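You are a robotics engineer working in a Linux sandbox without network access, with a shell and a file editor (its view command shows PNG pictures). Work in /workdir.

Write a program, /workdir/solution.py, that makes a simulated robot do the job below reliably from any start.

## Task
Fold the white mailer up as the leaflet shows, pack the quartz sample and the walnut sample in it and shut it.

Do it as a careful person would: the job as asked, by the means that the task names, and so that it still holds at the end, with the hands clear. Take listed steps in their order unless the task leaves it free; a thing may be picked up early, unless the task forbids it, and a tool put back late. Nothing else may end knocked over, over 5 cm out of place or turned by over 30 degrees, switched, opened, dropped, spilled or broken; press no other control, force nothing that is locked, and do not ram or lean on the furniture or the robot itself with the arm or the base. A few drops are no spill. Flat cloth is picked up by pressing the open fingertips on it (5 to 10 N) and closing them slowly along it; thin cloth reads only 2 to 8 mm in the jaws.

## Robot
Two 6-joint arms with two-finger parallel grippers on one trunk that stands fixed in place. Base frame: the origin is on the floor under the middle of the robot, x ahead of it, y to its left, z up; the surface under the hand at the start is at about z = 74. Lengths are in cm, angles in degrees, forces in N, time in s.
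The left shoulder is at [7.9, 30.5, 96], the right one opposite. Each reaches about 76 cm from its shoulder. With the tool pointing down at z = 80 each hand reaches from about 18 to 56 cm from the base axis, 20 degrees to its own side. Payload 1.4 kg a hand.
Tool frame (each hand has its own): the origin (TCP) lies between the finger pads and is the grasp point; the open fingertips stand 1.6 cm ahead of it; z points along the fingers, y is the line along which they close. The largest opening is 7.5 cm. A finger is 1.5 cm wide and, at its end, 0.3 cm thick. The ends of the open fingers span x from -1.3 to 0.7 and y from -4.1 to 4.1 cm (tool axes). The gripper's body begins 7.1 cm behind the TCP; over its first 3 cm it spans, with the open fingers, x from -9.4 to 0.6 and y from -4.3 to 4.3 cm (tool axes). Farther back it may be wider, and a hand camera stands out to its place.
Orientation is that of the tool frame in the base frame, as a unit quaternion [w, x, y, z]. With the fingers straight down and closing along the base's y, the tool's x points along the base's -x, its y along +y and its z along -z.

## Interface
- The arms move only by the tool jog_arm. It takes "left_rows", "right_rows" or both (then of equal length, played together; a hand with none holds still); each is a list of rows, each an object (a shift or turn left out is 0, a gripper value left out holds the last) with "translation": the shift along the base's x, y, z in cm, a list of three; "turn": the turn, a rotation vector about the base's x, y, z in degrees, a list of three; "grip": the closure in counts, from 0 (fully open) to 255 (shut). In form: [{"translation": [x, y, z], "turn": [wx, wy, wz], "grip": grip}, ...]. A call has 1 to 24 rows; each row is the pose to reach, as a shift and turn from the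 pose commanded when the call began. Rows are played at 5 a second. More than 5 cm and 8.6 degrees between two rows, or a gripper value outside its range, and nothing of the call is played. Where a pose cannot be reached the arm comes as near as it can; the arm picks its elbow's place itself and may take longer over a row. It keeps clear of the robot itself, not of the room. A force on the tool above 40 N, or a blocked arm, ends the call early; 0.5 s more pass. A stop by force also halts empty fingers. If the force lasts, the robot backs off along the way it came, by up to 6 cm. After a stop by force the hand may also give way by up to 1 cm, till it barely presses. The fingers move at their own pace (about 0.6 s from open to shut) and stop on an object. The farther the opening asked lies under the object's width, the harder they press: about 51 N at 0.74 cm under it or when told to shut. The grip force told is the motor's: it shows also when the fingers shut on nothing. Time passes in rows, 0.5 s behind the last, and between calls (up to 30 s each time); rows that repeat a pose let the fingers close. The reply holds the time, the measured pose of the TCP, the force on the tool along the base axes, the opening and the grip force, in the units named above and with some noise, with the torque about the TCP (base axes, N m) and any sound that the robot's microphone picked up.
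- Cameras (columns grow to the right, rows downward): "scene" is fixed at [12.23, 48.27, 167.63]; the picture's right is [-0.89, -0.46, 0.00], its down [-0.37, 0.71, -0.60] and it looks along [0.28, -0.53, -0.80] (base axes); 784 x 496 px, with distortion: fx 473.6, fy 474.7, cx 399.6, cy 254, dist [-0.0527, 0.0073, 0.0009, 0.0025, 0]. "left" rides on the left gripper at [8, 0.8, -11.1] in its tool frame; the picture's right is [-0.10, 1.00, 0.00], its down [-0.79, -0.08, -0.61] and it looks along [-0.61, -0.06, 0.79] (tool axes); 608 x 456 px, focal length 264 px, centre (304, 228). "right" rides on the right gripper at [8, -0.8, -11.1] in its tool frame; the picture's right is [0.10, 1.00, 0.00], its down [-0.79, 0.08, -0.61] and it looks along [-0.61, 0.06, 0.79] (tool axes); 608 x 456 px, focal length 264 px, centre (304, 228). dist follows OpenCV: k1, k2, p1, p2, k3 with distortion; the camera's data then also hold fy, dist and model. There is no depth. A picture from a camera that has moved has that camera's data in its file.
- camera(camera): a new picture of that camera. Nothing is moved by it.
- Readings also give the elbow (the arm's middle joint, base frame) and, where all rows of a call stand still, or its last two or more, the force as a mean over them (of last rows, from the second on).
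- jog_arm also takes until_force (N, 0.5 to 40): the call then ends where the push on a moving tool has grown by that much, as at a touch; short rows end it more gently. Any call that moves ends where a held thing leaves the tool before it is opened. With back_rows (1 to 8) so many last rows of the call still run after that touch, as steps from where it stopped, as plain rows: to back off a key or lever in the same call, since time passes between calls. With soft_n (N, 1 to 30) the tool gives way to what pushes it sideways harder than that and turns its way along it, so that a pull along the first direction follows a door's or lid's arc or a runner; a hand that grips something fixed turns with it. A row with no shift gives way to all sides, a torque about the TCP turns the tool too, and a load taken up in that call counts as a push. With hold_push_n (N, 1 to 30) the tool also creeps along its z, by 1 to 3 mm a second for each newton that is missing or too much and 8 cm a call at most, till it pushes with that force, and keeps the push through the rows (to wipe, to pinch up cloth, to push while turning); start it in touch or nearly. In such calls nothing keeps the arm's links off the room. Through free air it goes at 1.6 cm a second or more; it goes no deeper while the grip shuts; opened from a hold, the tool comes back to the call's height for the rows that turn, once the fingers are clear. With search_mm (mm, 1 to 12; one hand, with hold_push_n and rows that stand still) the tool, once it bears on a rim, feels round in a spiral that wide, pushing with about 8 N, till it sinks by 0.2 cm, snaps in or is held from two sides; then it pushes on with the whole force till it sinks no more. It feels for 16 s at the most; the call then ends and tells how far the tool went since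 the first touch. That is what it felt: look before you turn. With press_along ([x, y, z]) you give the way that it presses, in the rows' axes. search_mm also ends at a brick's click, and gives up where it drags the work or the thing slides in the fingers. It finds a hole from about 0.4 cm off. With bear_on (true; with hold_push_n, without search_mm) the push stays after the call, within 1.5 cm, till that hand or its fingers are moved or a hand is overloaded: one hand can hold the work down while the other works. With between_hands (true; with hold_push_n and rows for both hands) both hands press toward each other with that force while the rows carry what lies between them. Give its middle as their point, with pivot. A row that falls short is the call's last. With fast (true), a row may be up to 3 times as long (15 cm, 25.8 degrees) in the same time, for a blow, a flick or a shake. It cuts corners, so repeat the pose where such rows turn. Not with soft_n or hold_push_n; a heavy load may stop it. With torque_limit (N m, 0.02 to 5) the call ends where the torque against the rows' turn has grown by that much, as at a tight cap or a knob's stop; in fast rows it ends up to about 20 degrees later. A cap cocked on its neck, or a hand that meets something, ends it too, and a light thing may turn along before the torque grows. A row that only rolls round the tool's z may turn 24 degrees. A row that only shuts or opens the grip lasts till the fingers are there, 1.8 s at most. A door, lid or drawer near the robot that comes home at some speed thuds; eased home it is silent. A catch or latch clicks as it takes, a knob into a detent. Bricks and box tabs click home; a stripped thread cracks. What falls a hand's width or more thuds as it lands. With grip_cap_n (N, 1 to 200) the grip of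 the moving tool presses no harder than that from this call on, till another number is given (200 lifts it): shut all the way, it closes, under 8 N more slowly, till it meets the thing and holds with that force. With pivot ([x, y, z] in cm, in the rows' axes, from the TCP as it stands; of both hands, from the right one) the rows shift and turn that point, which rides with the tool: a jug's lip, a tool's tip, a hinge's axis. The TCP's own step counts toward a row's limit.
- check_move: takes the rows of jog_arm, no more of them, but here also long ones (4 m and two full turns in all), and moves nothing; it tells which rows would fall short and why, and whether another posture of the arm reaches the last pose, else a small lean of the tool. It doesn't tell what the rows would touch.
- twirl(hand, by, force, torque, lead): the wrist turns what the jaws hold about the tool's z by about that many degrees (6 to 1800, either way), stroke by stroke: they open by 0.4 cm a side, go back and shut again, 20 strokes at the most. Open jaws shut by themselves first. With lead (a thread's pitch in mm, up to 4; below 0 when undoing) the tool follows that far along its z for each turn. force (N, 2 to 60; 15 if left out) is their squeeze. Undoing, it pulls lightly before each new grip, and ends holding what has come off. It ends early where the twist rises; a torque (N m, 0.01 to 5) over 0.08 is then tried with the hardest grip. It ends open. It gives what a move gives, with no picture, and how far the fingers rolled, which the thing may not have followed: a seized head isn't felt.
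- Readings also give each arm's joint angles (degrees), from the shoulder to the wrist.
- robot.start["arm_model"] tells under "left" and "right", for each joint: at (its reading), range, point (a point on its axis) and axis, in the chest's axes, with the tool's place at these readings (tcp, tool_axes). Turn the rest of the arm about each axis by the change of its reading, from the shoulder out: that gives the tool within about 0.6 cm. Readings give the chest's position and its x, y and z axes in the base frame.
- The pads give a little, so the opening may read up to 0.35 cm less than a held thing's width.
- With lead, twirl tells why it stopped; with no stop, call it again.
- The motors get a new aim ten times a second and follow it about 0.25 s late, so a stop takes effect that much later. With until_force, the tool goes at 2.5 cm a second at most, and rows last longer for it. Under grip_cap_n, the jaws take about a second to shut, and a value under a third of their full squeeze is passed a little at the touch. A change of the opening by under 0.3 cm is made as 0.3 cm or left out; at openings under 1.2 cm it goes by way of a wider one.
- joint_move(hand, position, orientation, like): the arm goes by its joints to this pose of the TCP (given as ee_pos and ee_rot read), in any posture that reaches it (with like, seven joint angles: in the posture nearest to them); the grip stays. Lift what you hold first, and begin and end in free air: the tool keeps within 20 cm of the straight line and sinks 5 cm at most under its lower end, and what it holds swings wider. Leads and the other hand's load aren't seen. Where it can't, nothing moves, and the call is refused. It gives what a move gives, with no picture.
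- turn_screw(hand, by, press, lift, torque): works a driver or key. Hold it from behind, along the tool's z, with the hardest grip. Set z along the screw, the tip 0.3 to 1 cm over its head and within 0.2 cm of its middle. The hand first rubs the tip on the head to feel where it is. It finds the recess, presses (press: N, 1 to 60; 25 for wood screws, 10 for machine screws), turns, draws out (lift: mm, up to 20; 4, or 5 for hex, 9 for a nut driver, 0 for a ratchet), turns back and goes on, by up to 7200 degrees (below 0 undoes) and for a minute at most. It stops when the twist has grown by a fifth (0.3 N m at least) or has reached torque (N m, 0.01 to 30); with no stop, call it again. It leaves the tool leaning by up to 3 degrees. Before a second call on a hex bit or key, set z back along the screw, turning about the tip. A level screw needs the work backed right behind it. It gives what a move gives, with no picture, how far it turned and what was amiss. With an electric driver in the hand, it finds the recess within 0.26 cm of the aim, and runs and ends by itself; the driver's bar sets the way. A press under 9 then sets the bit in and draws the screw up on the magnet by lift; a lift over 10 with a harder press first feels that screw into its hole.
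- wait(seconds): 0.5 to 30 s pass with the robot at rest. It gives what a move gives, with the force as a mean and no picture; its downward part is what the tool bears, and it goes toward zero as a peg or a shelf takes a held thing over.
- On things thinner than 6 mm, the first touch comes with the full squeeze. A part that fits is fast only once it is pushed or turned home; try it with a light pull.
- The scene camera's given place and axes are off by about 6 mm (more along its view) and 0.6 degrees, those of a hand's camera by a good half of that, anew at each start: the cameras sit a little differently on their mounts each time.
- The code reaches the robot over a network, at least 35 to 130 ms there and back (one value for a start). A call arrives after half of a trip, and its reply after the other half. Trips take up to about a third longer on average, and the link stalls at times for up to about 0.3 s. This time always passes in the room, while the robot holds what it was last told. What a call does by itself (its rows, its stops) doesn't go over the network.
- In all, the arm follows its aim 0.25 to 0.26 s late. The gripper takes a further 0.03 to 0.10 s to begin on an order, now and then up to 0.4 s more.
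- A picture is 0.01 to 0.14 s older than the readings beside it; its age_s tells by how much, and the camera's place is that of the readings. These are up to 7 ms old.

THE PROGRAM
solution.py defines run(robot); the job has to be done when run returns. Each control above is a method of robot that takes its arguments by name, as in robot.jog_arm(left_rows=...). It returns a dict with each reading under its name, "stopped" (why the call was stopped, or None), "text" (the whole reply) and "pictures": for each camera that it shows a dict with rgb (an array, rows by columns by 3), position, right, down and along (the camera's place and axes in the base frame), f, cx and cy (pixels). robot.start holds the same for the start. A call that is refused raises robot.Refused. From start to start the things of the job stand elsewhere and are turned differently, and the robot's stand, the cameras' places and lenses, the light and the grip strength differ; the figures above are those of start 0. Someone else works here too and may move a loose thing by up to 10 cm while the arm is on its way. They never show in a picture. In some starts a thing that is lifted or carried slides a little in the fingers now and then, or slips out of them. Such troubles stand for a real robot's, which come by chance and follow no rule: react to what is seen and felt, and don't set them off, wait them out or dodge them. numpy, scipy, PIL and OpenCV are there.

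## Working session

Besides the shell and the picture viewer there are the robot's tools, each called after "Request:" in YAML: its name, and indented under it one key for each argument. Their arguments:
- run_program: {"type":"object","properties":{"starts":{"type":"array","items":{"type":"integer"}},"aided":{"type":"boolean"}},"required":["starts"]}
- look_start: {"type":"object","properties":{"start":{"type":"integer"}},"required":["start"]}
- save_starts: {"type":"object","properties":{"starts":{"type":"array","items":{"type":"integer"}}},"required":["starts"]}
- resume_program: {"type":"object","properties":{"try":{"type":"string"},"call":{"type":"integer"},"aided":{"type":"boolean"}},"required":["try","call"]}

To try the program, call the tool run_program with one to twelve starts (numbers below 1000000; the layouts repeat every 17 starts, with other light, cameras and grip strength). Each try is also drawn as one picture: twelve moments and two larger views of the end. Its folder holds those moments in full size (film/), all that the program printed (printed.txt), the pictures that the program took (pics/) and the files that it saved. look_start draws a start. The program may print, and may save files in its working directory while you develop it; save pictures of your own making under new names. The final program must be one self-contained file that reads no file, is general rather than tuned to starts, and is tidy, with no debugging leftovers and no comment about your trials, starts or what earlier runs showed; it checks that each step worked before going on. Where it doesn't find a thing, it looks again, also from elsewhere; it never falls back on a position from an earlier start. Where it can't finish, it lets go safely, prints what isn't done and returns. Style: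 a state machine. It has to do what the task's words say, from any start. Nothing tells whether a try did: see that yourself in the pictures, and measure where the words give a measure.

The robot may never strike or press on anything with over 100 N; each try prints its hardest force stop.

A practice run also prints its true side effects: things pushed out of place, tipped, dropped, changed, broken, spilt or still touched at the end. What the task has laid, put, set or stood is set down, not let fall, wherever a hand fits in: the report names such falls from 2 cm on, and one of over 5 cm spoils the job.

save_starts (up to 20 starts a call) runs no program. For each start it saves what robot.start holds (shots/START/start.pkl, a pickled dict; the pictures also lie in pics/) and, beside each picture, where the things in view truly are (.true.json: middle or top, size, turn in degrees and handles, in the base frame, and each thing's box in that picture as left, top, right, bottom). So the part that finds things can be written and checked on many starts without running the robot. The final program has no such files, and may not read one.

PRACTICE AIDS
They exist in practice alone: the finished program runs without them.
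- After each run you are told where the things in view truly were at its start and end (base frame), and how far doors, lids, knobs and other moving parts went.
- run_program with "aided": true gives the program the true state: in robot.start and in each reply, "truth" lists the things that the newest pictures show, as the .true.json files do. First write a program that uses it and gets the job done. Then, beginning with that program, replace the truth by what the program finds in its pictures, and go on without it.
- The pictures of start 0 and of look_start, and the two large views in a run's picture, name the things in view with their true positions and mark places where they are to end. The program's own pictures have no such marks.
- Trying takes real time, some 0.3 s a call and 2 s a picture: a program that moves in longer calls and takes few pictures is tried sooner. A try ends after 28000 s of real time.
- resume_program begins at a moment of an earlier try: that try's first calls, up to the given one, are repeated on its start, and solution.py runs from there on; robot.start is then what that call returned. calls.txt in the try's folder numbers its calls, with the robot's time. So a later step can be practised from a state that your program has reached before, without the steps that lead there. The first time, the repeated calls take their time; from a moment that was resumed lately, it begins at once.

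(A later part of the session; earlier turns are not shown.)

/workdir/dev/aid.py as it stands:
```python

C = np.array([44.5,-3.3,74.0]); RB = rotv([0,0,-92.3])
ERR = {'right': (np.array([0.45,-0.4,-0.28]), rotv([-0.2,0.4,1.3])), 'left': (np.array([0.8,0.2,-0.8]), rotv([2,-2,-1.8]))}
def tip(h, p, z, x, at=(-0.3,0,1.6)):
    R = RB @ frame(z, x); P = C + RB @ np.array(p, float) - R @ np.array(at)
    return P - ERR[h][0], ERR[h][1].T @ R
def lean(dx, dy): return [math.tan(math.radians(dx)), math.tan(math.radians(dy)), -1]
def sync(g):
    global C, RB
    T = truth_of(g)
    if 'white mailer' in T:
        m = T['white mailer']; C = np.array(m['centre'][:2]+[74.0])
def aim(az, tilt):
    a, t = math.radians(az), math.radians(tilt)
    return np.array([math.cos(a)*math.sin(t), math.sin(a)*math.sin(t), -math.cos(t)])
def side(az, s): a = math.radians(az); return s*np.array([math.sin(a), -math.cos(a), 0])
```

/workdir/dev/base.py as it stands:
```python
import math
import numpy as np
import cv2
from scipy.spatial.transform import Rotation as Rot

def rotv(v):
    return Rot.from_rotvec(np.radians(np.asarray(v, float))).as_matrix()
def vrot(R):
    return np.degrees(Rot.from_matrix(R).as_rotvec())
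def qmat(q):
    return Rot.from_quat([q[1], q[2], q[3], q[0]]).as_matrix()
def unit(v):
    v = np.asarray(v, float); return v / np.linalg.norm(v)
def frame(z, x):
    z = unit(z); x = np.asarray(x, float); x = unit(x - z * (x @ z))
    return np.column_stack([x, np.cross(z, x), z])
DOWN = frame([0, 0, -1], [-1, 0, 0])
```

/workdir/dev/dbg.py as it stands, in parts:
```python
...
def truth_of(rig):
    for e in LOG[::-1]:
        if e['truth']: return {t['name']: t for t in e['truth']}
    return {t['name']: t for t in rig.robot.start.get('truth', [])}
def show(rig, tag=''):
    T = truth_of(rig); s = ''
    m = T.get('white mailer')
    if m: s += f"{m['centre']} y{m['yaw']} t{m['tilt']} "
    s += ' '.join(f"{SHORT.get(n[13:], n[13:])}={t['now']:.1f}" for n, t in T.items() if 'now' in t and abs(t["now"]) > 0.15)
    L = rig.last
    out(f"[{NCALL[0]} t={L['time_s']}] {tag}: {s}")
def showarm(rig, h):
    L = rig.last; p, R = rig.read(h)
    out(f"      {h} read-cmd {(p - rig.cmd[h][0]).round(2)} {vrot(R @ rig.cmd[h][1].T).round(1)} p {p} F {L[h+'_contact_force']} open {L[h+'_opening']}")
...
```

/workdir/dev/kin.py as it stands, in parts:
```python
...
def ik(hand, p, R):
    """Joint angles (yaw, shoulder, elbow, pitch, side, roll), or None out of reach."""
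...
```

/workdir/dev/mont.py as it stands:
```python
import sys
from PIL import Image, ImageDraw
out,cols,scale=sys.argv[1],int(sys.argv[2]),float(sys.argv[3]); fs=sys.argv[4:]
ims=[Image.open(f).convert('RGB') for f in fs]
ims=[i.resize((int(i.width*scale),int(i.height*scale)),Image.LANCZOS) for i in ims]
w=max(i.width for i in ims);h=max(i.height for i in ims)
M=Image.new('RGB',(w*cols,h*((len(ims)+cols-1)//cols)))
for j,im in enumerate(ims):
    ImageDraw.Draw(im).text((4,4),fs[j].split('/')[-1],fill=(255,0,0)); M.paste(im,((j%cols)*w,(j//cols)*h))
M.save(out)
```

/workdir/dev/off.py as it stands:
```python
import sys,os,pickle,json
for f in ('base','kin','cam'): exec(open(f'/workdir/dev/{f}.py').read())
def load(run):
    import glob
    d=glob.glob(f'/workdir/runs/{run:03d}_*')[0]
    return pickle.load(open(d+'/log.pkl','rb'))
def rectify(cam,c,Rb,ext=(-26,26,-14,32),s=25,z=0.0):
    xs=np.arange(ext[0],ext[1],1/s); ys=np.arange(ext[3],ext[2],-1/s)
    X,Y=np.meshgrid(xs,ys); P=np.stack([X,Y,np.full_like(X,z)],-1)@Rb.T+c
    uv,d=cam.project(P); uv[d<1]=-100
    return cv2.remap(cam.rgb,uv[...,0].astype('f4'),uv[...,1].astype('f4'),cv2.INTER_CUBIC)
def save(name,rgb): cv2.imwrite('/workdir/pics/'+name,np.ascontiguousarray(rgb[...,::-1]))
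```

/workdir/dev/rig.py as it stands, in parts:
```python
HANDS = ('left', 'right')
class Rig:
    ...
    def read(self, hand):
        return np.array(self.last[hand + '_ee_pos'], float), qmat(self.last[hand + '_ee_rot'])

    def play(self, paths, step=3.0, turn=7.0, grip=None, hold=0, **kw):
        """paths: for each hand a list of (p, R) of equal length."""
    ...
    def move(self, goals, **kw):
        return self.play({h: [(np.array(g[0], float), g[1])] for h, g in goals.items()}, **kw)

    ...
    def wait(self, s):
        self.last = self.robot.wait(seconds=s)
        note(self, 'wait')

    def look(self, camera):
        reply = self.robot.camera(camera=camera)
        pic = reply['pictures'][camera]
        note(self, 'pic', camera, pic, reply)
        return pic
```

```bash
cd /workdir
cat > dev/e4.py <<'E'
def resync(g):
    global C, RB
    m = truth_of(g)['white mailer']; C = np.array(m['centre'][:2]+[74.0]); RB = rotv([0,0,m['yaw']])
def main(g):
    global C, RB
    for h in HANDS: ERR[h] = (np.zeros(3), np.eye(3))
    resync(g)
    zl, xl = lean(0, 0), [-0.3,1,0]
    g.move({'left': tip('left',[3,0,5],zl,xl),'right':([30,-28,90],DOWN)}, grip={'left':0,'right':255}); g.look('left'); g.look('right')
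    g.move({'left': tip('left',[3,0,-2],zl,xl)}, step=1, until_force=10)
    p,R = g.read('left'); g.move({'left':(p-[0,0,1.6],R)},hold=1); showarm(g,'left'); show(g)
    def T(x,z,l): return tip('right',[x,2,z],lean(l,0),[0,-1,0])
    g.play({'right':[T(-27,4,20),T(-27,-2.5,30)]}); showarm(g,'right'); show(g,'down')
    g.play({'right':[T(-23,-2.5,35),T(-21.5,1,40),T(-19,2.5,45)]}, step=1); showarm(g,'right'); show(g,'under')
    def arc(a,r=5.0,l=45):
        a=math.radians(a); return T(-9.85-r*math.cos(a),0.15+r*math.sin(a),l)
    g.play({'right':[T(-16,2.5,50)]}, step=1); showarm(g,'right'); show(g,'in'); g.look('scene')
    prev=30
    for a in (45,60,90,120,150):
        L=lambda b: max(0,min(50,130-b))
        g.play({'right':[arc(b,5.0,L(b)) for b in range(30,a+1,15)]}, step=1.5,hold=2); showarm(g,'right'); show(g,f'fold {a}')
        g.play({'right':[arc(b,5.0,L(b)) for b in range(a,29,-15)]+[T(-16,1.5,50)]}, step=1.5); show(g,f'back {a}')
    g.wait(5); show(g,'wait'); g.wait(20); show(g,'wait'); g.look('scene')
E
cat dev/base.py dev/kin.py dev/rig.py dev/dbg.py dev/aid.py dev/e4.py > solution.py
python3 - <<'E'
import json
for c in ('scene','left','right'):
    d=json.load(open(f'/workdir/shots/4/pics/000_{c}.true.json'))
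    print(c,[(t['name'],t['centre'] if 'centre' in t else '') for t in d['things']])
E
```

```text
scene [('white mailer', [48.4, -5.3, 74.1]), ('quartz sample', [44.7, 41.6, 74.9]), ('white mailer inside', ''), ('walnut sample', [47.5, -38.9, 74.9]), ('white mailer left inner wall', [31.4, -15.6, 74.1]), ('white mailer left wall top', [34.3, -13.8, 74.1]), ('white mailer left outer wall', [37.3, -12.0, 74.1]), ('white mailer left back ear', [33.7, -4.1, 74.1]), ('white mailer left front ear', [42.7, -18.9, 74.1]), ('white mailer left lid wing', [29.9, 4.0, 74.1]), ('white mailer back wall', [43.9, 2.3, 74.1]), ('white mailer front wall', [53.0, -12.8, 74.1]), ('white mailer lid', [39.4, 9.6, 74.1]), ('white mailer tuck flap', [35.1, 16.7, 74.1]), ('white mailer right back ear', [54.2, 8.4, 74.1]), ('white mailer right outer wall', [59.6, 1.5, 74.1])]
left [('white mailer', [48.4, -5.3, 74.1]), ('quartz sample', [44.7, 41.6, 74.9]), ('white mailer inside', ''), ('walnut sample', [47.5, -38.9, 74.9]), ('white mailer left inner wall', [31.4, -15.6, 74.1]), ('white mailer left wall top', [34.3, -13.8, 74.1]), ('white mailer left outer wall', [37.3, -12.0, 74.1]), ('white mailer left back ear', [33.7, -4.1, 74.1]), ('white mailer left front ear', [42.7, -18.9, 74.1]), ('white mailer left lid wing', [29.9, 4.0, 74.1]), ('white mailer back wall', [43.9, 2.3, 74.1]), ('white mailer front wall', [53.0, -12.8, 74.1]), ('white mailer lid', [39.4, 9.6, 74.1]), ('white mailer tuck flap', [35.1, 16.7, 74.1]), ('white mailer right back ear', [54.2, 8.4, 74.1]), ('white mailer right outer wall', [59.6, 1.5, 74.1])]
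right [('white mailer', [48.4, -5.3, 74.1]), ('quartz sample', [44.7, 41.6, 74.9]), ('white mailer inside', ''), ('walnut sample', [47.5, -38.9, 74.9]), ('white mailer left inner wall', [31.4, -15.6, 74.1]), ('white mailer left wall top', [34.3, -13.8, 74.1]), ('white mailer left outer wall', [37.3, -12.0, 74.1]), ('white mailer left back ear', [33.7, -4.1, 74.1]), ('white mailer left front ear', [42.7, -18.9, 74.1]), ('white mailer left lid wing', [29.9, 4.0, 74.1]), ('white mailer back wall', [43.9, 2.3, 74.1]), ('white mailer front wall', [53.0, -12.8, 74.1]), ('white mailer lid', [39.4, 9.6, 74.1]), ('white mailer tuck flap', [35.1, 16.7, 74.1]), ('white mailer right back ear', [54.2, 8.4, 74.1]), ('white mailer right outer wall', [59.6, 1.5, 74.1])]
```

Request:
run_program:
  starts: [4]
  aided: true

```text
start 4: the program ran to its end; ended at 56 s after 23 calls; force stops 0; side effects: none; picture: runs/016_start4/film.png
truly, at the start (base frame, cm): white mailer middle [48.4, -5.3, 74.1], turned 31.0 degrees; quartz sample middle [44.7, 41.6, 74.9], turned -149.0 degrees; white mailer inside top [48.2, -4.9, 74.3], turned 31.0 degrees; walnut sample middle [47.5, -38.9, 74.9], turned -168.0 degrees; white mailer left inner wall middle [31.4, -15.6, 74.1], turned to -0.0 degrees (shut 90.0, open 0.0); white mailer left wall top middle [34.3, -13.8, 74.1], turned to -0.0 degrees (shut 90.0, open 0.0); white mailer left outer wall middle [37.3, -12.0, 74.1], turned to -0.0 degrees (shut 90.0, open 0.0); white mailer left back ear middle [33.7, -4.1, 74.1], turned to 0.0 degrees (shut 90.0, open 0.0); white mailer left front ear middle [42.7, -18.9, 74.1], turned to -0.0 degrees (shut 90.0, open 0.0); white mailer left lid wing middle [29.9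, 4.0, 74.1], turned to 0.0 degrees (shut 90.0, open 0.0); white mailer back wall middle [43.9, 2.3, 74.1], turned to -0.0 degrees (shut 90.0, open 0.0); white mailer front wall middle [53.0, -12.8, 74.1], turned to 0.0 degrees (shut 90.0, open 0.0); white mailer lid middle [39.4, 9.6, 74.1], turned to -0.0 degrees (shut 90.0, open 0.0); white mailer tuck flap middle [35.1, 16.7, 74.1], turned to -0.0 degrees (shut 90.0, open 0.0); white mailer right back ear middle [54.2, 8.4, 74.1], turned to 0.0 degrees (shut 90.0, open 0.0); white mailer right outer wall middle [59.6, 1.5, 74.1], turned to -0.0 degrees (shut 90.0, open 0.0)
truly, at the end (base frame, cm): white mailer middle [48.4, -5.3, 74.1], turned 31.0 degrees; white mailer inside top [48.2, -4.9, 74.3], turned 31.0 degrees; walnut sample middle [47.5, -38.9, 74.9], turned -168.0 degrees; white mailer left outer wall middle [37.3, -12.0, 74.1], turned to -0.0 degrees (shut 90.0, open 0.0); white mailer back wall middle [43.9, 2.3, 74.1], turned to -0.0 degrees (shut 90.0, open 0.0); white mailer right back ear middle [54.2, 8.4, 74.1], turned to 0.0 degrees (shut 90.0, open 0.0); white mailer left back ear middle [33.7, -4.1, 74.1], turned to 0.0 degrees (shut 90.0, open 0.0); white mailer left wall top middle [34.3, -13.8, 74.1], turned to -0.0 degrees (shut 90.0, open 0.0); white mailer lid middle [39.4, 9.6, 74.1], turned to -0.0 degrees (shut 90.0, open 0.0); white mailer right lid wing middle [48.8, 15.4, 74.1], turned to 0.0 degrees (shut 90.0, open 0.0); white mailer left front ear middle [42.7, -18.9, 74.1], turned to -0.0 degrees (shut 90.0, open 0.0); white mailer front wall middle [53.0, -12.8, 74.1], turned to 0.0 degrees (shut 90.0, open 0.0); white mailer right outer wall middle [59.6, 1.5, 74.1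], turned to -0.0 degrees (shut 90.0, open 0.0); white mailer left inner wall middle [31.4, -15.6, 74.1], turned to -0.0 degrees (shut 90.0, open 0.0); white mailer right wall top middle [62.5, 3.3, 74.1], turned to 0.0 degrees (shut 90.0, open 0.0); white mailer left lid wing middle [29.9, 4.0, 74.1], turned to 0.0 degrees (shut 90.0, open 0.0)
truly, parts that move: white mailer left inner wall turns from 90 (shut) to 0 (open) degrees: -0 at the start, -0 to -0 on the way, -0 at the end; white mailer left wall top turns from 90 (shut) to 0 (open) degrees: -0 at the start, -0 to -0 on the way, -0 at the end; white mailer left outer wall turns from 90 (shut) to 0 (open) degrees: -0 at the start, -0 to -0 on the way, -0 at the end; white mailer left back ear turns from 90 (shut) to 0 (open) degrees: 0 at the start, 0 to 0 on the way, 0 at the end; white mailer left front ear turns from 90 (shut) to 0 (open) degrees: -0 at the start, -0 to -0 on the way, -0 at the end; white mailer left lid wing turns from 90 (shut) to 0 (open) degrees: 0 at the start, 0 to 0 on the way, 0 at the end; white mailer back wall turns from 90 (shut) to 0 (open) degrees: -0 at the start, -0 to -0 on the way, -0 at the end; white mailer front wall turns from 90 (shut) to 0 (open) degrees: 0 at the start, 0 to 0 on the way, 0 at the end
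WARN unreachable left -90.0 [50.7 -3.6 80.6]
WARN unreachable left -90.0 [50.7 -3.6 73.6]
```

```bash
cd /workdir && cat $(ls -d runs/* | tail -1)/out.txt | cut -c1-260
```

```text
   ! 1 None {'left hand out of reach, approached as far as the arm can': 'row 17 (row 17: joint 4 at its end (1 is at the shoulder); short by 1.5 cm and 1.0 degrees)'}
   ! 4 None {'left hand out of reach, approached as far as the arm can': 'row 1 (row 1: joint 4 at its end (1 is at the shoulder); short by 0.6 cm and 0.0 degrees)'}
      left read-cmd [-0.26  0.13 -0.12] [ 0.3  0.6 -0. ] p [47.63  5.68 81.03] F [2.1, -1.3, -0.5] open 7.5
[5 t=6.2] : [48.4, -5.3, 74.1] y31.0 t0 
   ! 6 None {'right hand out of reach, approached as far as the arm can': "row 17 (row 17: the arm would meet the robot's body; short by 0.4 cm and 3.0 degrees)"}
      right read-cmd [0. 0. 0.] [0. 0. 0.] p [ 24.45 -18.74  80.49] F [0.6, -0.4, 1.8] open 0.0
[6 t=10.2] down: [48.4, -5.3, 74.1] y31.0 t0 
   ! 7 None {'right hand out of reach, approached as far as the arm can': "row 1 (row 1: the arm would meet the robot's body; short by 1.0 cm and 2.0 degrees)"}
      right read-cmd [0. 0. 0.] [0. 0. 0.] p [ 24.45 -18.74  80.49] F [-0.4, 0.4, 0.9] open 0.0
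[7 t=11.1] under: [48.4, -5.3, 74.1] y31.0 t0 
   ! 8 None {'right hand out of reach, approached as far as the arm can': "row 1 (row 1: the arm would meet the robot's body; short by 1.0 cm and 3.0 degrees)"}
      right read-cmd [0. 0. 0.] [0. 0. 0.] p [ 24.45 -18.74  80.49] F [-0.2, -1.5, 1.5] open 0.0
[8 t=11.9] in: [48.4, -5.3, 74.1] y31.0 t0 
   ! 10 None {'right hand out of reach, approached as far as the arm can': "row 1 (row 1: the arm would meet the robot's body; short by 1.3 cm and 4.0 degrees)"}
      right read-cmd [0. 0. 0.] [0. 0. 0.] p [ 24.45 -18.74  80.49] F [-0.2, -0.4, -0.3] open 0.0
[10 t=12.9] fold 45: [48.4, -5.3, 74.1] y31.0 t0 
   ! 11 None {'right hand out of reach, approached as far as the arm can': "row 1 (row 1: the arm would meet the robot's body; short by 1.5 cm and 4.0 degrees)"}
[11 t=13.7] back 45: [48.4, -5.3, 74.1] y31.0 t0 
   ! 12 None {'right hand out of reach, approached as far as the arm can': "row 1 (row 1: the arm would meet the robot's body; short by 1.3 cm and 4.0 degrees)"}
      right read-cmd [0. 0. 0.] [0. 0. 0.] p [ 24.45 -18.74  80.48] F [0.1, -0.4, 1.3] open 0.0
[12 t=14.6] fold 60: [48.4, -5.3, 74.1] y31.0 t0 
   ! 13 None {'right hand out of reach, approached as far as the arm can': "row 1 (row 1: the arm would meet the robot's body; short by 1.4 cm and 3.0 degrees)"}
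[13 t=15.4] back 60: [48.4, -5.3, 74.1] y31.0 t0 
   ! 14 None {'right hand out of reach, approached as far as the arm can': "row 1 (row 1: the arm would meet the robot's body; short by 1.3 cm and 4.0 degrees)"}
      right read-cmd [0. 0. 0.] [0. 0. 0.] p [ 24.44 -18.74  80.48] F [-1.0, -0.4, 0.5] open 0.0
[14 t=16.2] fold 90: [48.4, -5.3, 74.1] y31.0 t0 
   ! 15 None {'right hand out of reach, approached as far as the arm can': "row 1 (row 1: the arm would meet the robot's body; short by 1.4 cm and 2.0 degrees)"}
[15 t=17.1] back 90: [48.4, -5.3, 74.1] y31.0 t0 
   ! 16 None {'right hand out of reach, approached as far as the arm can': "row 1 (row 1: the arm would meet the robot's body; short by 1.4 cm and 4.0 degrees)"}
      right read-cmd [0. 0. 0.] [0. 0. 0.] p [ 24.52 -18.75  80.47] F [-0.8, -0.4, 0.2] open 0.0
[16 t=17.9] fold 120: [48.4, -5.3, 74.1] y31.0 t0 
[18 t=24.7] back 120: [48.4, -5.3, 74.1] y31.0 t0 
   ! 19 None {'right hand out of reach, approached as far as the arm can': 'row 16 (row 16: the arm would meet the other arm; short by 0.5 cm and 0.0 degrees)'}
      right read-cmd [0. 0. 0.] [0. 0. 0.] p [42.56 -6.78 78.67] F [-3.2, -3.5, 0.6] open 0.0
[19 t=28.6] fold 150: [48.4, -5.3, 74.1] y31.0 t0 
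   ! 20 None {'right hand out of reach, approached as far as the arm can': 'row 1 (row 1: the arm would meet the other arm; short by 0.5 cm and 1.0 degrees)'}
[20 t=29.4] back 150: [48.4, -5.3, 74.1] y31.0 t0 
[21 t=35.0] wait: [48.4, -5.3, 74.1] y31.0 t0 
[22 t=55.6] wait: [48.4, -5.3, 74.1] y31.0 t0 
```

```bash
cd /workdir
cat > dev/e4.py <<'E'
def resync(g):
    global C, RB
    m = truth_of(g)['white mailer']; C = np.array(m['centre'][:2]+[74.0]); RB = rotv([0,0,m['yaw']])
def main(g):
    global C, RB
    for h in HANDS: ERR[h] = (np.zeros(3), np.eye(3))
    g.look('left'); resync(g)
    zl, xl = lean(0, 0), [0,-1,0]
    g.move({'left': tip('left',[0,2,3],zl,xl)}, grip={'left':0})
    g.move({'left': tip('left',[0,2,-2],zl,xl)}, step=1, until_force=10)
    p,R = g.read('left'); g.move({'left':(p-[0,0,0.7],R)},hold=1)
    p,R = g.cmd['left']
    g.play({'left':[(p+[-6,0,0],R),(p+[-4.5,0,5],R)]},step=1); show(g,'drag'); resync(g)
    zp, xp = lean(0,-20), [-1,-0.6,0]
    def T(x,z,l): return tip('right',[x,0,z],lean(-l,0),[0,-1,0])
    g.move({'left': tip('left',[-6,-10.5,3],zp,xp),'right':T(27,3,45)}, grip={'left':255,'right':255}); g.look('right'); g.look('scene')
    for z in (0.3,-0.3,-0.9):
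        g.move({'left': tip('left',[-6,-10.5,z],zp,xp)},hold=1); show(g,f'press {z}'); showarm(g,'left')
    g.look('scene')
    g.play({'right':[T(26,1,50),T(19,1,50)]},step=1.5); show(g,'under'); g.look('right')
    g.play({'left':[tip('left',[-6,-10.5,6],zp,xp)]},step=1); show(g,'released'); resync(g)
    zl = lean(15,0)
    g.move({'left': tip('left',[-5,0,4],zl,xl)}, grip={'left':0})
    g.move({'left': tip('left',[-5,0,-2],zl,xl)}, step=1, until_force=10)
    p,R = g.read('left'); g.move({'left':(p-[0,0,1.5],R)},hold=1); showarm(g,'left'); show(g,'hold')
    def arc(a,r=5.0,l=45):
        a=math.radians(a); return T(9.85+r*math.cos(a),0.15+r*math.sin(a),l)
    g.play({'right':[T(16,2,55)]}, step=1); showarm(g,'right'); show(g,'in'); g.look('scene')
    for a in (45,60,90,120,150):
        L=lambda b: max(0,min(55,130-b))
        g.play({'right':[arc(b,5.0,L(b)) for b in range(30,a+1,15)]}, step=1.5,hold=2); showarm(g,'right'); show(g,f'fold {a}')
        g.play({'right':[arc(b,5.0,L(b)) for b in range(a,29,-15)]+[T(16,1.0,55)]}, step=1.5); show(g,f'back {a}')
    g.wait(5); show(g,'wait'); g.wait(20); show(g,'wait'); g.look('scene')
E
cat dev/base.py dev/kin.py dev/rig.py dev/dbg.py dev/aid.py dev/e4.py > solution.py
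```

```text
(no output)
```

Request:
resume_program:
  try: "015_start9"
  call: 8
  aided: true

```text
start 9: the program ran to its end; ended at 92 s after 33 calls; force stops 0; side effects: sample mailer is still touched; picture: runs/017_start9/film.png
truly, at the start (base frame, cm): white mailer middle [46.0, 2.8, 74.1], turned -70.0 degrees; quartz sample middle [51.6, 32.4, 74.9], turned -130.0 degrees; white mailer inside top [46.4, 2.9, 74.3], turned -70.0 degrees; walnut sample middle [49.1, -35.9, 74.9], turned 84.0 degrees; white mailer left inner wall middle [39.3, 21.5, 74.1], turned to 0.0 degrees (shut 90.0, open 0.0); white mailer left wall top middle [40.5, 18.3, 74.1], turned to 0.0 degrees (shut 90.0, open 0.0); white mailer left outer wall middle [41.6, 15.0, 74.1], turned to -0.0 degrees (shut 90.0, open 0.0); white mailer left front ear middle [33.8, 11.2, 74.1], turned to -0.0 degrees (shut 90.0, open 0.0); white mailer left back ear middle [50.1, 17.0, 74.1], turned to 0.0 degrees (shut 90.0, open 0.0)
truly, at the end (base frame, cm): white mailer middle [34.0, 1.3, 74.2], turned -77.0 degrees; quartz sample middle [51.6, 32.4, 74.9], turned -130.0 degrees; white mailer inside top [34.4, 1.4, 74.3], turned -77.0 degrees; walnut sample middle [49.1, -35.9, 74.9], turned 84.0 degrees; white mailer right outer wall middle [36.4, -9.2, 77.2], turned to 72.3 degrees (shut 90.0, open 0.0); white mailer right wall top middle [36.7, -10.2, 80.5], turned to 2.2 degrees (shut 90.0, open 0.0); white mailer left outer wall middle [31.1, 14.0, 74.2], turned to 0.7 degrees (shut 90.0, open 0.0); white mailer right inner wall middle [36.9, -11.1, 83.8], turned to 0.9 degrees (shut 90.0, open 0.0); white mailer right front ear middle [28.2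, -12.3, 74.2], turned to 0.3 degrees (shut 90.0, open 0.0); white mailer right back ear middle [45.1, -8.4, 74.2], turned to 0.0 degrees (shut 90.0, open 0.0); white mailer back wall middle [42.6, 3.3, 74.2], turned to 0.0 degrees (shut 90.0, open 0.0); white mailer front wall middle [25.5, -0.6, 74.1], turned to -0.0 degrees (shut 90.0, open 0.0); white mailer left back ear middle [39.8, 14.9, 74.2], turned to 1.2 degrees (shut 90.0, open 0.0); white mailer left front ear middle [22.9, 11.1, 74.1], turned to 0.0 degrees (shut 90.0, open 0.0); white mailer left wall top middle [30.4, 17.4, 74.2], turned to 0.4 degrees (shut 90.0, open 0.0); white mailer left inner wall middle [29.6, 20.7, 74.3], turned to 0.2 degrees (shut 90.0, open 0.0)
truly, parts that move: white mailer left inner wall turns from 90 (shut) to 0 (open) degrees: 0 at the start, 0 to 0.2 on the way, 0.2 at the end; white mailer left wall top turns from 90 (shut) to 0 (open) degrees: 0 at the start, 0 to 0.4 on the way, 0.4 at the end; white mailer left outer wall turns from 90 (shut) to 0 (open) degrees: -0 at the start, -0 to 4.1 on the way, 0.7 at the end; white mailer left front ear turns from 90 (shut) to 0 (open) degrees: -0 at the start, -0 to -0 on the way, 0 at the end; white mailer left back ear turns from 90 (shut) to 0 (open) degrees: 0 at the start, 0 to 2.4 on the way, 1.2 at the end; white mailer front wall turns from 90 (shut) to 0 (open) degrees: 0 at the start, -2.7 to 0 on the way, -0 at the end; white mailer back wall turns from 90 (shut) to 0 (open) degrees: -0 at the start, -1.5 to 0.2 on the way, 0 at the end; white mailer right outer wall turns from 90 (shut) to 0 (open) degrees: -0 at the start, -0.1 to 141 on the way, 72.3 at the end
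```

```bash
cd /workdir && cat $(ls -d runs/* | tail -1)/out.txt | cut -c1-220
```

```text
   ! 3 stopped in row 5 (left hand): the force on the tool changed by as much as was asked; the commanded pose now lies on the row's line, as far along as the tool got {'stopped in row 5 (left hand)': "the force on the t
[5 t=21.8] drag: [35.3, 0.8, 74.2] y-76.0 t0 
[9 t=25.4] press 0.3: [35.2, 0.8, 75.0] y-76.0 t6 F=-2.7 lo=0.5 rfe=0.2 B=-1.1
      left read-cmd [-0.   -0.11 -0.2 ] [ 0.5 -0.6  0.6] p [23.99  4.32 75.65] F [0.4, -1.0, 2.5] open 0.0
[10 t=26.4] press -0.3: [34.9, 0.7, 75.9] y-77.0 t15 F=-2.6 lo=0.5 rfe=0.2 B=-1.1
      left read-cmd [-0.08 -0.05 -0.18] [ 0.7 -0.4  0.5] p [23.91  4.38 75.07] F [0.9, 0.2, 3.3] open 0.0
[11 t=27.4] press -0.9: [34.2, 0.4, 76.3] y-80.0 t20 F=-2.6 lo=0.5 rfe=0.2 B=-1.1
      left read-cmd [-0.2   0.17 -0.03] [1.  0.3 0.5] p [23.79  4.6  74.62] F [-2.7, 2.9, 3.3] open 0.0
[13 t=29.5] under: [33.8, 1.4, 76.1] y-77.0 t20 ri=0.2 rt=0.3 F=-2.3 ro=1.3 lo=0.3 rfe=0.3 B=-1.5
[15 t=31.5] released: [34.0, 1.4, 75.2] y-77.0 t5 ri=2.0 rt=2.4 F=-1.5 ro=5.2 lo=4.1 rfe=0.3 lt=0.3 li=0.2 B=-1.5
   ! 17 stopped in row 4 (left hand): the force on the tool changed by as much as was asked; the commanded pose now lies on the row's line, as far along as the tool got {'stopped in row 4 (left hand)': "the force on the 
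      left read-cmd [-0.25  0.09  0.98] [-0.1  1.2  0.1] p [32.22  6.5  76.57] F [1.2, 2.2, 30.2] open 7.48
[18 t=36.9] hold: [34.0, 1.4, 74.2] y-77.0 t0 ri=6.1 rt=6.8 lo=0.7 ro=12.6 F=-0.8 lbe=1.3 lt=0.4 rfe=0.3 li=0.2
      right read-cmd [ 0.01 -0.54 -0.45] [-1.2 -0.4  0.5] p [ 37.61 -16.07  76.47] F [3.0, -4.0, 0.0] open 0.0
[19 t=38.5] in: [34.0, 1.4, 74.2] y-77.0 t0 rt=10.5 ri=9.7 ro=23.3 lo=0.7 rfe=0.3 lbe=1.3 lt=0.4 li=0.2
      right read-cmd [ 0.03 -0.43 -0.51] [-1.2 -0.2  0.2] p [ 37.04 -13.42  78.09] F [3.3, -0.7, -3.2] open 0.0
[21 t=40.2] fold 45: [34.0, 1.4, 74.2] y-77.0 t0 rt=9.1 ro=40.6 ri=7.0 lo=0.7 rfe=0.3 lbe=1.3 lt=0.4 li=0.2
[22 t=41.6] back 45: [34.0, 1.4, 74.2] y-77.0 t0 rt=5.7 ri=4.2 ro=29.0 lo=0.7 rfe=0.3 lbe=1.3 lt=0.4 li=0.2
      right read-cmd [-0.02 -0.48 -0.46] [-1.2 -0.2  0.3] p [ 36.76 -12.46  78.94] F [3.1, -2.8, -1.0] open 0.0
[23 t=43.4] fold 60: [34.0, 1.4, 74.2] y-77.0 t0 rt=2.4 ro=52.7 ri=1.3 lo=0.7 rfe=0.3 lbe=1.3 lt=0.4 li=0.2
[24 t=44.9] back 60: [34.0, 1.4, 74.2] y-77.0 t0 rt=4.0 ri=2.7 ro=30.6 lo=0.7 rfe=0.3 lbe=1.3 lt=0.4 li=0.2
      right read-cmd [ 0.1  -0.36 -0.51] [-0.9 -0.6  0.4] p [36.25 -9.63 79.87] F [0.9, -1.9, -1.3] open 0.0
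[25 t=47.5] fold 90: [34.0, 1.4, 74.2] y-77.0 t0 rt=1.1 ro=85.2 lo=0.7 rfe=0.3 lbe=1.3 lt=0.4 li=0.2
[26 t=49.9] back 90: [34.0, 1.4, 74.2] y-77.0 t0 rt=1.3 ro=40.5 lo=0.7 rfe=0.3 lbe=1.3 lt=0.4 li=0.2
      right read-cmd [ 0.09 -0.55 -0.13] [-1.3 -0.4  0.2] p [35.51 -6.65 79.93] F [-1.6, -3.5, 0.1] open 0.0
[27 t=53.7] fold 120: [34.0, 1.4, 74.2] y-77.0 t0 rt=2.3 ro=114.3 ri=0.9 lo=0.7 rfe=0.3 lbe=1.2 lt=0.4 li=0.2
[28 t=57.3] back 120: [34.0, 1.4, 74.2] y-77.0 t0 rt=2.3 ro=57.2 ri=0.9 lo=0.7 rfe=0.3 lbe=1.2 lt=0.4 li=0.2
      right read-cmd [ 0.07 -0.77  0.26] [-1.5  0.1  0.4] p [35.02 -4.82 78.51] F [-0.7, -3.7, 9.9] open 0.0
[29 t=61.7] fold 150: [34.0, 1.4, 74.1] y-77.0 t0 rt=2.2 ro=141.0 ri=0.9 lo=0.7 rfe=0.3 lbe=1.2 lt=0.4 li=0.2
[30 t=66.0] back 150: [34.0, 1.4, 74.2] y-77.0 t0 ro=72.3 rt=2.2 lo=0.7 ri=0.9 rfe=0.3 lbe=1.2 lt=0.4 li=0.2
[31 t=71.6] wait: [34.0, 1.3, 74.2] y-77.0 t0 ro=72.3 rt=2.2 lo=0.7 ri=0.9 rfe=0.3 lbe=1.2 lt=0.4 li=0.2
[32 t=92.2] wait: [34.0, 1.3, 74.2] y-77.0 t0 ro=72.3 rt=2.2 lo=0.7 ri=0.9 rfe=0.3 lbe=1.2 lt=0.4 li=0.2
```

```bash
cd /workdir
ls runs/017_start9/film runs/017_start9/pics; cat runs/017_start9/calls.txt | tr '\n' ';'
```

```text
runs/017_start9/film:
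00_0s.png
01_7s.png
02_18s.png
03_24s.png
04_24s.png
05_34s.png
06_39s.png
07_54s.png
08_62s.png
09_72s.png
10_92s.png
11_92s.png

runs/017_start9/pics:
012_left.json
012_left.png
020_right.json
020_right.png
021_scene.json
021_scene.png
025_scene.json
025_scene.png
027_right.json
027_right.png
034_scene.json
034_scene.png
052_scene.json
052_scene.png
1 4.0 s jog_arm;2 4.1 s camera;3 6.7 s jog_arm;4 7.7 s jog_arm;5 9.5 s jog_arm;6 11.0 s jog_arm;7 12.8 s jog_arm;8 14.5 s jog_arm;9 14.6 s camera;10 15.6 s jog_arm;11 17.9 s jog_arm;12 18.8 s jog_arm;13 21.8 s jog_arm;14 24.3 s jog_arm;15 24.4 s camera;16 24.4 s camera;17 25.4 s jog_arm;18 26.4 s jog_arm;19 27.4 s jog_arm;20 27.5 s camera;21 29.5 s jog_arm;22 29.5 s camera;23 31.5 s jog_arm;24 33.9 s jog_arm;25 36.0 s jog_arm;26 36.9 s jog_arm;27 38.5 s jog_arm;28 38.6 s camera;29 40.2 s jog_arm;30 41.6 s jog_arm;31 43.4 s jog_arm;32 44.9 s jog_arm;33 47.5 s jog_arm;34 49.9 s jog_arm;35 53.7 s jog_arm;36 57.3 s jog_arm;37 61.7 s jog_arm;38 66.0 s jog_arm;39 71.6 s wait;40 92.2 s wait;41 92.2 s camera;
```

View /workdir/runs/017_start9/film.png

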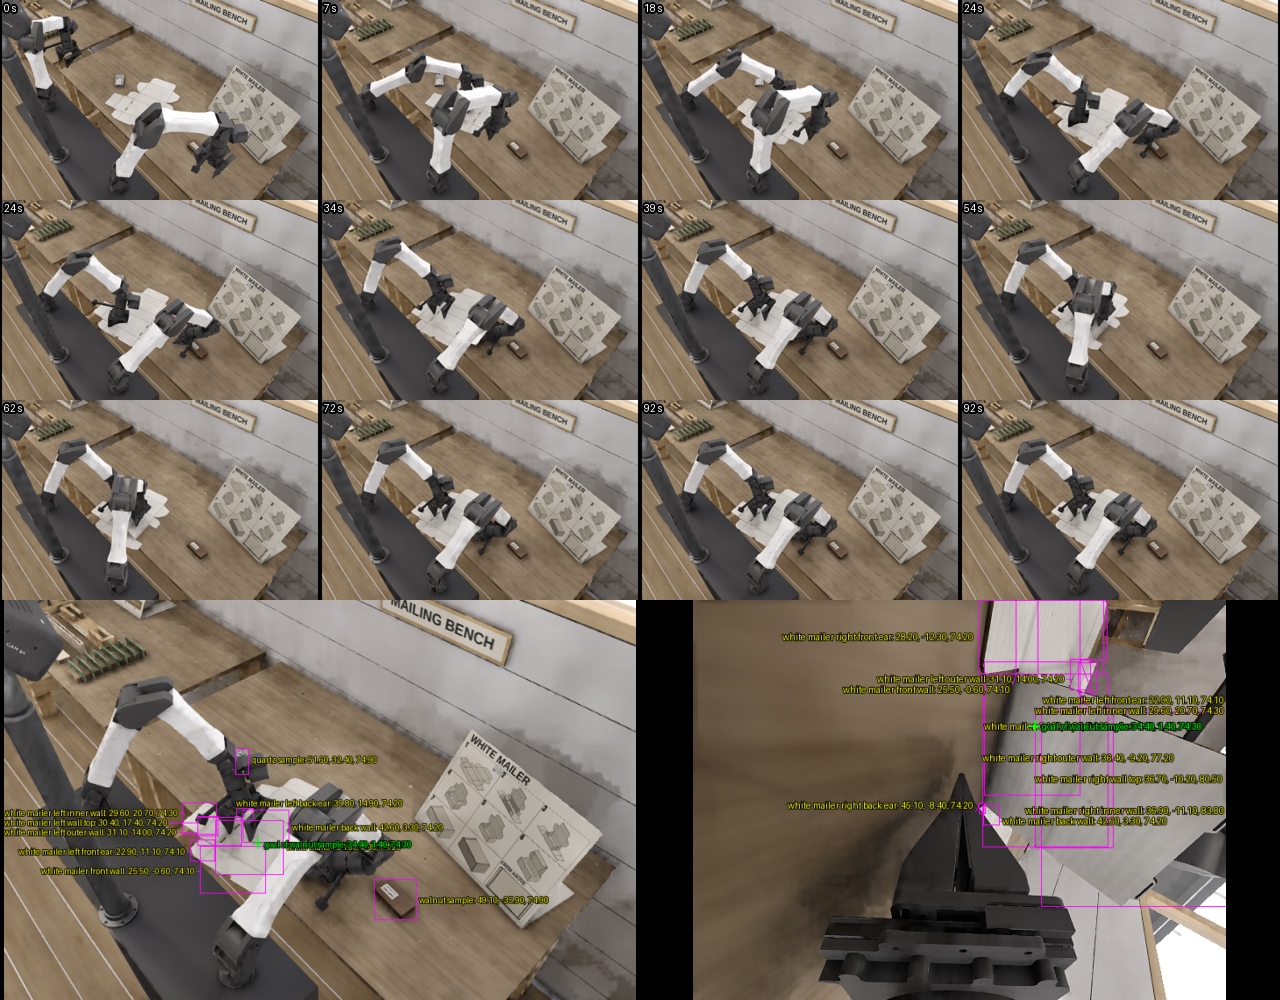

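```bash
cd /workdir && cat > dev/e5.py <<'E'
def main(g):
    # right camera looks along +y at the left hand
    for k,(xl,gr) in enumerate((([-1,0,0],0),([-1,0,0],255),([0,1,0],0),([0,1,0],255),([-0.4,-1,0],0))):
        Rl = frame([0,0,-1],xl)
        Rr = frame([0,0.79,-0.61],[0,0.61,0.79]) if False else frame([0.3,1,-0.25],[-1,0,0])
        g.move({'left':([34,12,86],Rl),'right':([40,-12,90],Rr)},grip={'left':gr,'right':255},hold=3)
        g.look('right'); g.look('left')
E
cat dev/base.py dev/kin.py dev/rig.py dev/dbg.py dev/aid.py dev/e5.py > solution.py
python3 - <<'E'
exec(open('/workdir/dev/off.py').read())
print(ik('right',np.array([40,-12,90.]),frame([0.3,1,-0.25],[-1,0,0])))
for xl in ([-1,0,0],[0,1,0],[-0.4,-1,0]): print(ik('left',np.array([34,12,86.]),frame([0,0,-1],xl)))
E
```

```text
[  2.26586187  26.5605648  133.78367882 -33.96119557  66.88462523
  51.88003689]
[-29.01711177  26.51399466  99.67807337  53.80793197   0.
 -29.01711177]
[-38.72214045  24.07639106 103.29969568  52.62391325   0.
  51.27785955]
[-25.06504222  17.8508311  112.09349153  50.05567737   0.
 -93.26363273]
```

Request:
run_program:
  starts: [15]

```text
start 15: the program ran to its end; ended at 20 s after 16 calls; force stops 0; side effects: none; picture: runs/018_start15/film.png
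truly, at the start (base frame, cm): white mailer middle [44.5, -3.3, 74.1], turned -92.0 degrees; quartz sample middle [50.2, 36.2, 74.9], turned -170.0 degrees; white mailer inside top [44.9, -3.3, 74.3], turned -92.0 degrees; walnut sample middle [46.2, -32.1, 74.9], turned -80.0 degrees; white mailer right inner wall middle [43.6, -23.2, 74.1], turned to 0.0 degrees (shut 90.0, open 0.0); white mailer left inner wall middle [45.3, 16.6, 74.1], turned to 0.0 degrees (shut 90.0, open 0.0); white mailer right wall top middle [43.8, -19.7, 74.1], turned to 0.0 degrees (shut 90.0, open 0.0); white mailer right front ear middle [35.3, -14.9, 74.1], turned to -0.0 degrees (shut 90.0, open 0.0)
truly, at the end (base frame, cm): white mailer middle [44.5, -3.3, 74.1], turned -92.0 degrees; quartz sample middle [50.2, 36.2, 74.9], turned -170.0 degrees; white mailer inside top [44.9, -3.3, 74.3], turned -92.0 degrees; walnut sample middle [46.2, -32.1, 74.9], turned -80.0 degrees; white mailer left front ear middle [36.3, 9.1, 74.1], turned to -0.0 degrees (shut 90.0, open 0.0); white mailer left wall top middle [45.2, 13.2, 74.1], turned to 0.0 degrees (shut 90.0, open 0.0); white mailer left outer wall middle [45.0, 9.7, 74.1], turned to -0.0 degrees (shut 90.0, open 0.0); white mailer right front ear middle [35.3, -14.9, 74.1], turned to -0.0 degrees (shut 90.0, open 0.0); white mailer right outer wall middle [43.9, -16.3, 74.1], turned to -0.0 degrees (shut 90.0, open 0.0); white mailer left inner wall middle [45.3, 16.6, 74.1], turned to 0.0 degrees (shut 90.0, open 0.0); white mailer right wall top middle [43.8, -19.7, 74.1], turned to 0.0 degrees (shut 90.0, open 0.0); white mailer front wall middle [35.7, -2.9, 74.1], turned to 0.0 degrees (shut 90.0, open 0.0); white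 mailer right inner wall middle [43.6, -23.2, 74.1], turned to 0.0 degrees (shut 90.0, open 0.0); white mailer right back ear middle [52.6, -15.6, 74.1], turned to 0.0 degrees (shut 90.0, open 0.0); white mailer back wall middle [53.3, -3.6, 74.1], turned to -0.0 degrees (shut 90.0, open 0.0); white mailer left back ear middle [53.6, 8.4, 74.1], turned to 0.0 degrees (shut 90.0, open 0.0)
truly, parts that move: white mailer right inner wall turns from 90 (shut) to 0 (open) degrees: 0 at the start, 0 to 0 on the way, 0 at the end; white mailer left inner wall turns from 90 (shut) to 0 (open) degrees: 0 at the start, 0 to 0 on the way, 0 at the end; white mailer right wall top turns from 90 (shut) to 0 (open) degrees: 0 at the start, 0 to 0 on the way, 0 at the end; white mailer right front ear turns from 90 (shut) to 0 (open) degrees: -0 at the start, -0 to -0 on the way, -0 at the end; white mailer left front ear turns from 90 (shut) to 0 (open) degrees: -0 at the start, -0 to -0 on the way, -0 at the end; white mailer left wall top turns from 90 (shut) to 0 (open) degrees: 0 at the start, 0 to 0 on the way, 0 at the end; white mailer left outer wall turns from 90 (shut) to 0 (open) degrees: -0 at the start, -0 to -0 on the way, -0 at the end; white mailer right outer wall turns from 90 (shut) to 0 (open) degrees: -0 at the start, -0 to -0 on the way, -0 at the end
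```

```bash
cd /workdir && d=$(ls -d runs/* | tail -1); cat $d/out.txt | cut -c1-220; ls $d/pics | tr '\n' ' '; python3 dev/mont.py pics/m0.png 3 0.8 $(ls $d/pics/*right.png | tail -5) $(ls $d/pics/*left.png | tail -1)
```

```text
000_left.json 000_left.png 000_right.json 000_right.png 000_scene.json 000_scene.png 002_right.json 002_right.png 003_left.json 003_left.png 006_right.json 006_right.png 007_left.json 007_left.png 009_right.json 009_right.png 010_left.json 010_left.png 013_right.json 013_right.png 014_left.json 014_left.png 018_right.json 018_right.png 019_left.json 019_left.png cat: runs/018_start15/out.txt: No such file or directory
```

View /workdir/pics/m0.png

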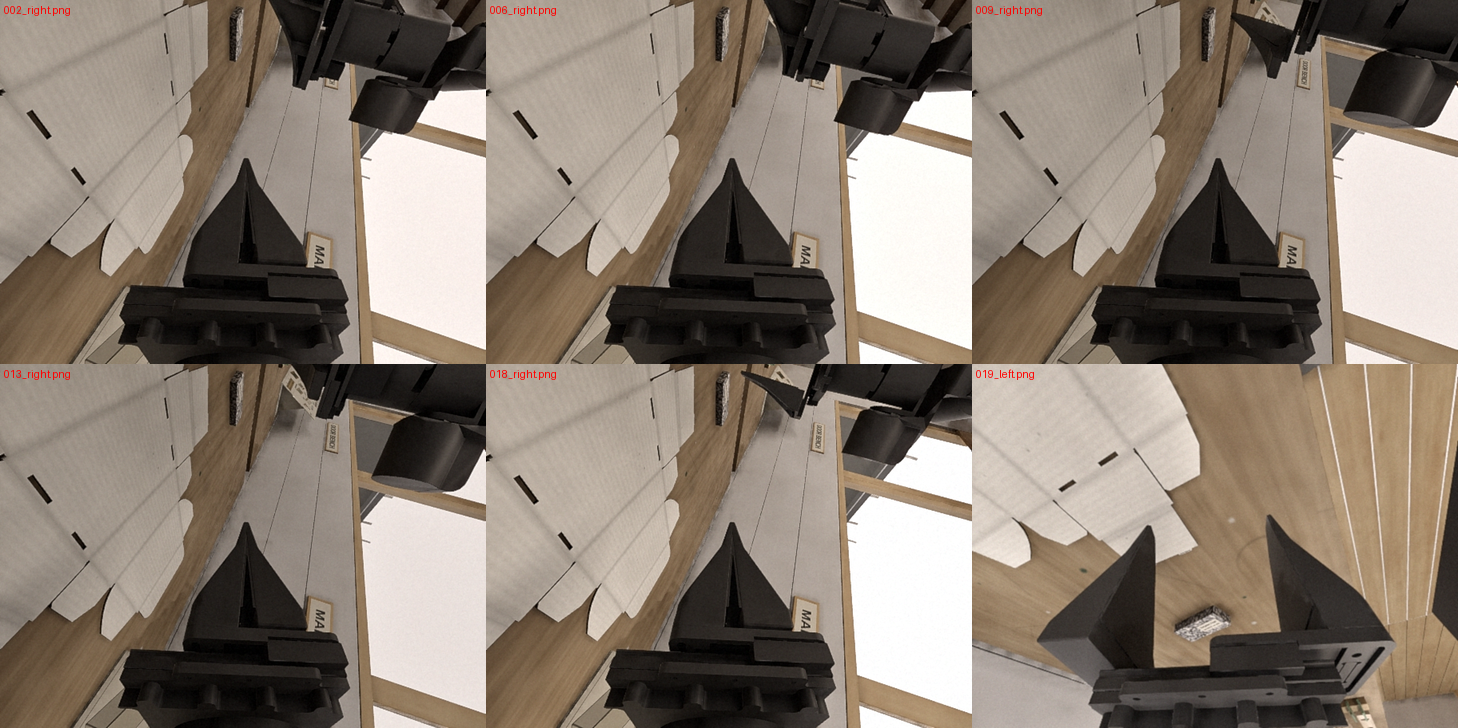

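```bash
cd /workdir
cat > dev/e5.py <<'E'
def main(g):
    for k,(xl,gr) in enumerate((([-1,0,0],0),([-1,0,0],255),([0,1,0],0),([0,1,0],255),([-0.4,-1,0],0))):
        Rl = frame([0,0,-1],xl)
        Rr = frame([-0.12,1,-0.05],[-1,0,0])
        g.move({'left':([37,12,86],Rl),'right':([40,-5,92],Rr)},grip={'left':gr,'right':255},hold=3)
        g.look('right')
E
cat dev/base.py dev/kin.py dev/rig.py dev/dbg.py dev/aid.py dev/e5.py > solution.py
python3 - <<'E'
exec(open('/workdir/dev/off.py').read())
print(ik('right',np.array([40,-5,92.]),frame([-0.12,1,-0.05],[-1,0,0])))
E
```

```text
[ 12.65176469  40.84485407 115.05173866 -39.76902991  83.53517786
  64.35756434]
```

Request:
run_program:
  starts: [15]
  aided: true

```text
start 15: the program ran to its end; ended at 19 s after 11 calls; force stops 0; side effects: none; picture: runs/019_start15/film.png
truly, at the start (base frame, cm): white mailer middle [44.5, -3.3, 74.1], turned -92.0 degrees; quartz sample middle [50.2, 36.2, 74.9], turned -170.0 degrees; white mailer inside top [44.9, -3.3, 74.3], turned -92.0 degrees; walnut sample middle [46.2, -32.1, 74.9], turned -80.0 degrees; white mailer right inner wall middle [43.6, -23.2, 74.1], turned to 0.0 degrees (shut 90.0, open 0.0); white mailer left inner wall middle [45.3, 16.6, 74.1], turned to 0.0 degrees (shut 90.0, open 0.0); white mailer right wall top middle [43.8, -19.7, 74.1], turned to 0.0 degrees (shut 90.0, open 0.0); white mailer right front ear middle [35.3, -14.9, 74.1], turned to -0.0 degrees (shut 90.0, open 0.0)
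truly, at the end (base frame, cm): white mailer middle [44.5, -3.3, 74.1], turned -92.0 degrees; quartz sample middle [50.2, 36.2, 74.9], turned -170.0 degrees; white mailer inside top [44.9, -3.3, 74.3], turned -92.0 degrees; walnut sample middle [46.2, -32.1, 74.9], turned -80.0 degrees; white mailer left front ear middle [36.3, 9.1, 74.1], turned to -0.0 degrees (shut 90.0, open 0.0); white mailer left wall top middle [45.2, 13.2, 74.1], turned to 0.0 degrees (shut 90.0, open 0.0); white mailer left outer wall middle [45.0, 9.7, 74.1], turned to -0.0 degrees (shut 90.0, open 0.0); white mailer left inner wall middle [45.3, 16.6, 74.1], turned to 0.0 degrees (shut 90.0, open 0.0); white mailer front wall middle [35.7, -2.9, 74.1], turned to 0.0 degrees (shut 90.0, open 0.0); white mailer right front ear middle [35.3, -14.9, 74.1], turned to -0.0 degrees (shut 90.0, open 0.0); white mailer left back ear middle [53.6, 8.4, 74.1], turned to 0.0 degrees (shut 90.0, open 0.0); white mailer right outer wall middle [43.9, -16.3, 74.1], turned to -0.0 degrees (shut 90.0, open 0.0); white mailer back wall middle [53.3, -3.6, 74.1], turned to -0.0 degrees (shut 90.0, open 0.0); white mailer right wall top middle [43.8, -19.7, 74.1], turned to 0.0 degrees (shut 90.0, open 0.0); white mailer right back ear middle [52.6, -15.6, 74.1], turned to 0.0 degrees (shut 90.0, open 0.0); white mailer right inner wall middle [43.6, -23.2, 74.1], turned to 0.0 degrees (shut 90.0, open 0.0)
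truly, parts that move: white mailer right inner wall turns from 90 (shut) to 0 (open) degrees: 0 at the start, 0 to 0 on the way, 0 at the end; white mailer left inner wall turns from 90 (shut) to 0 (open) degrees: 0 at the start, 0 to 0 on the way, 0 at the end; white mailer right wall top turns from 90 (shut) to 0 (open) degrees: 0 at the start, 0 to 0 on the way, 0 at the end; white mailer right front ear turns from 90 (shut) to 0 (open) degrees: -0 at the start, -0 to -0 on the way, -0 at the end; white mailer left front ear turns from 90 (shut) to 0 (open) degrees: -0 at the start, -0 to -0 on the way, -0 at the end; white mailer left wall top turns from 90 (shut) to 0 (open) degrees: 0 at the start, 0 to 0 on the way, 0 at the end; white mailer left outer wall turns from 90 (shut) to 0 (open) degrees: -0 at the start, -0 to -0 on the way, -0 at the end; white mailer front wall turns from 90 (shut) to 0 (open) degrees: 0 at the start, 0 to 0 on the way, 0 at the end
```

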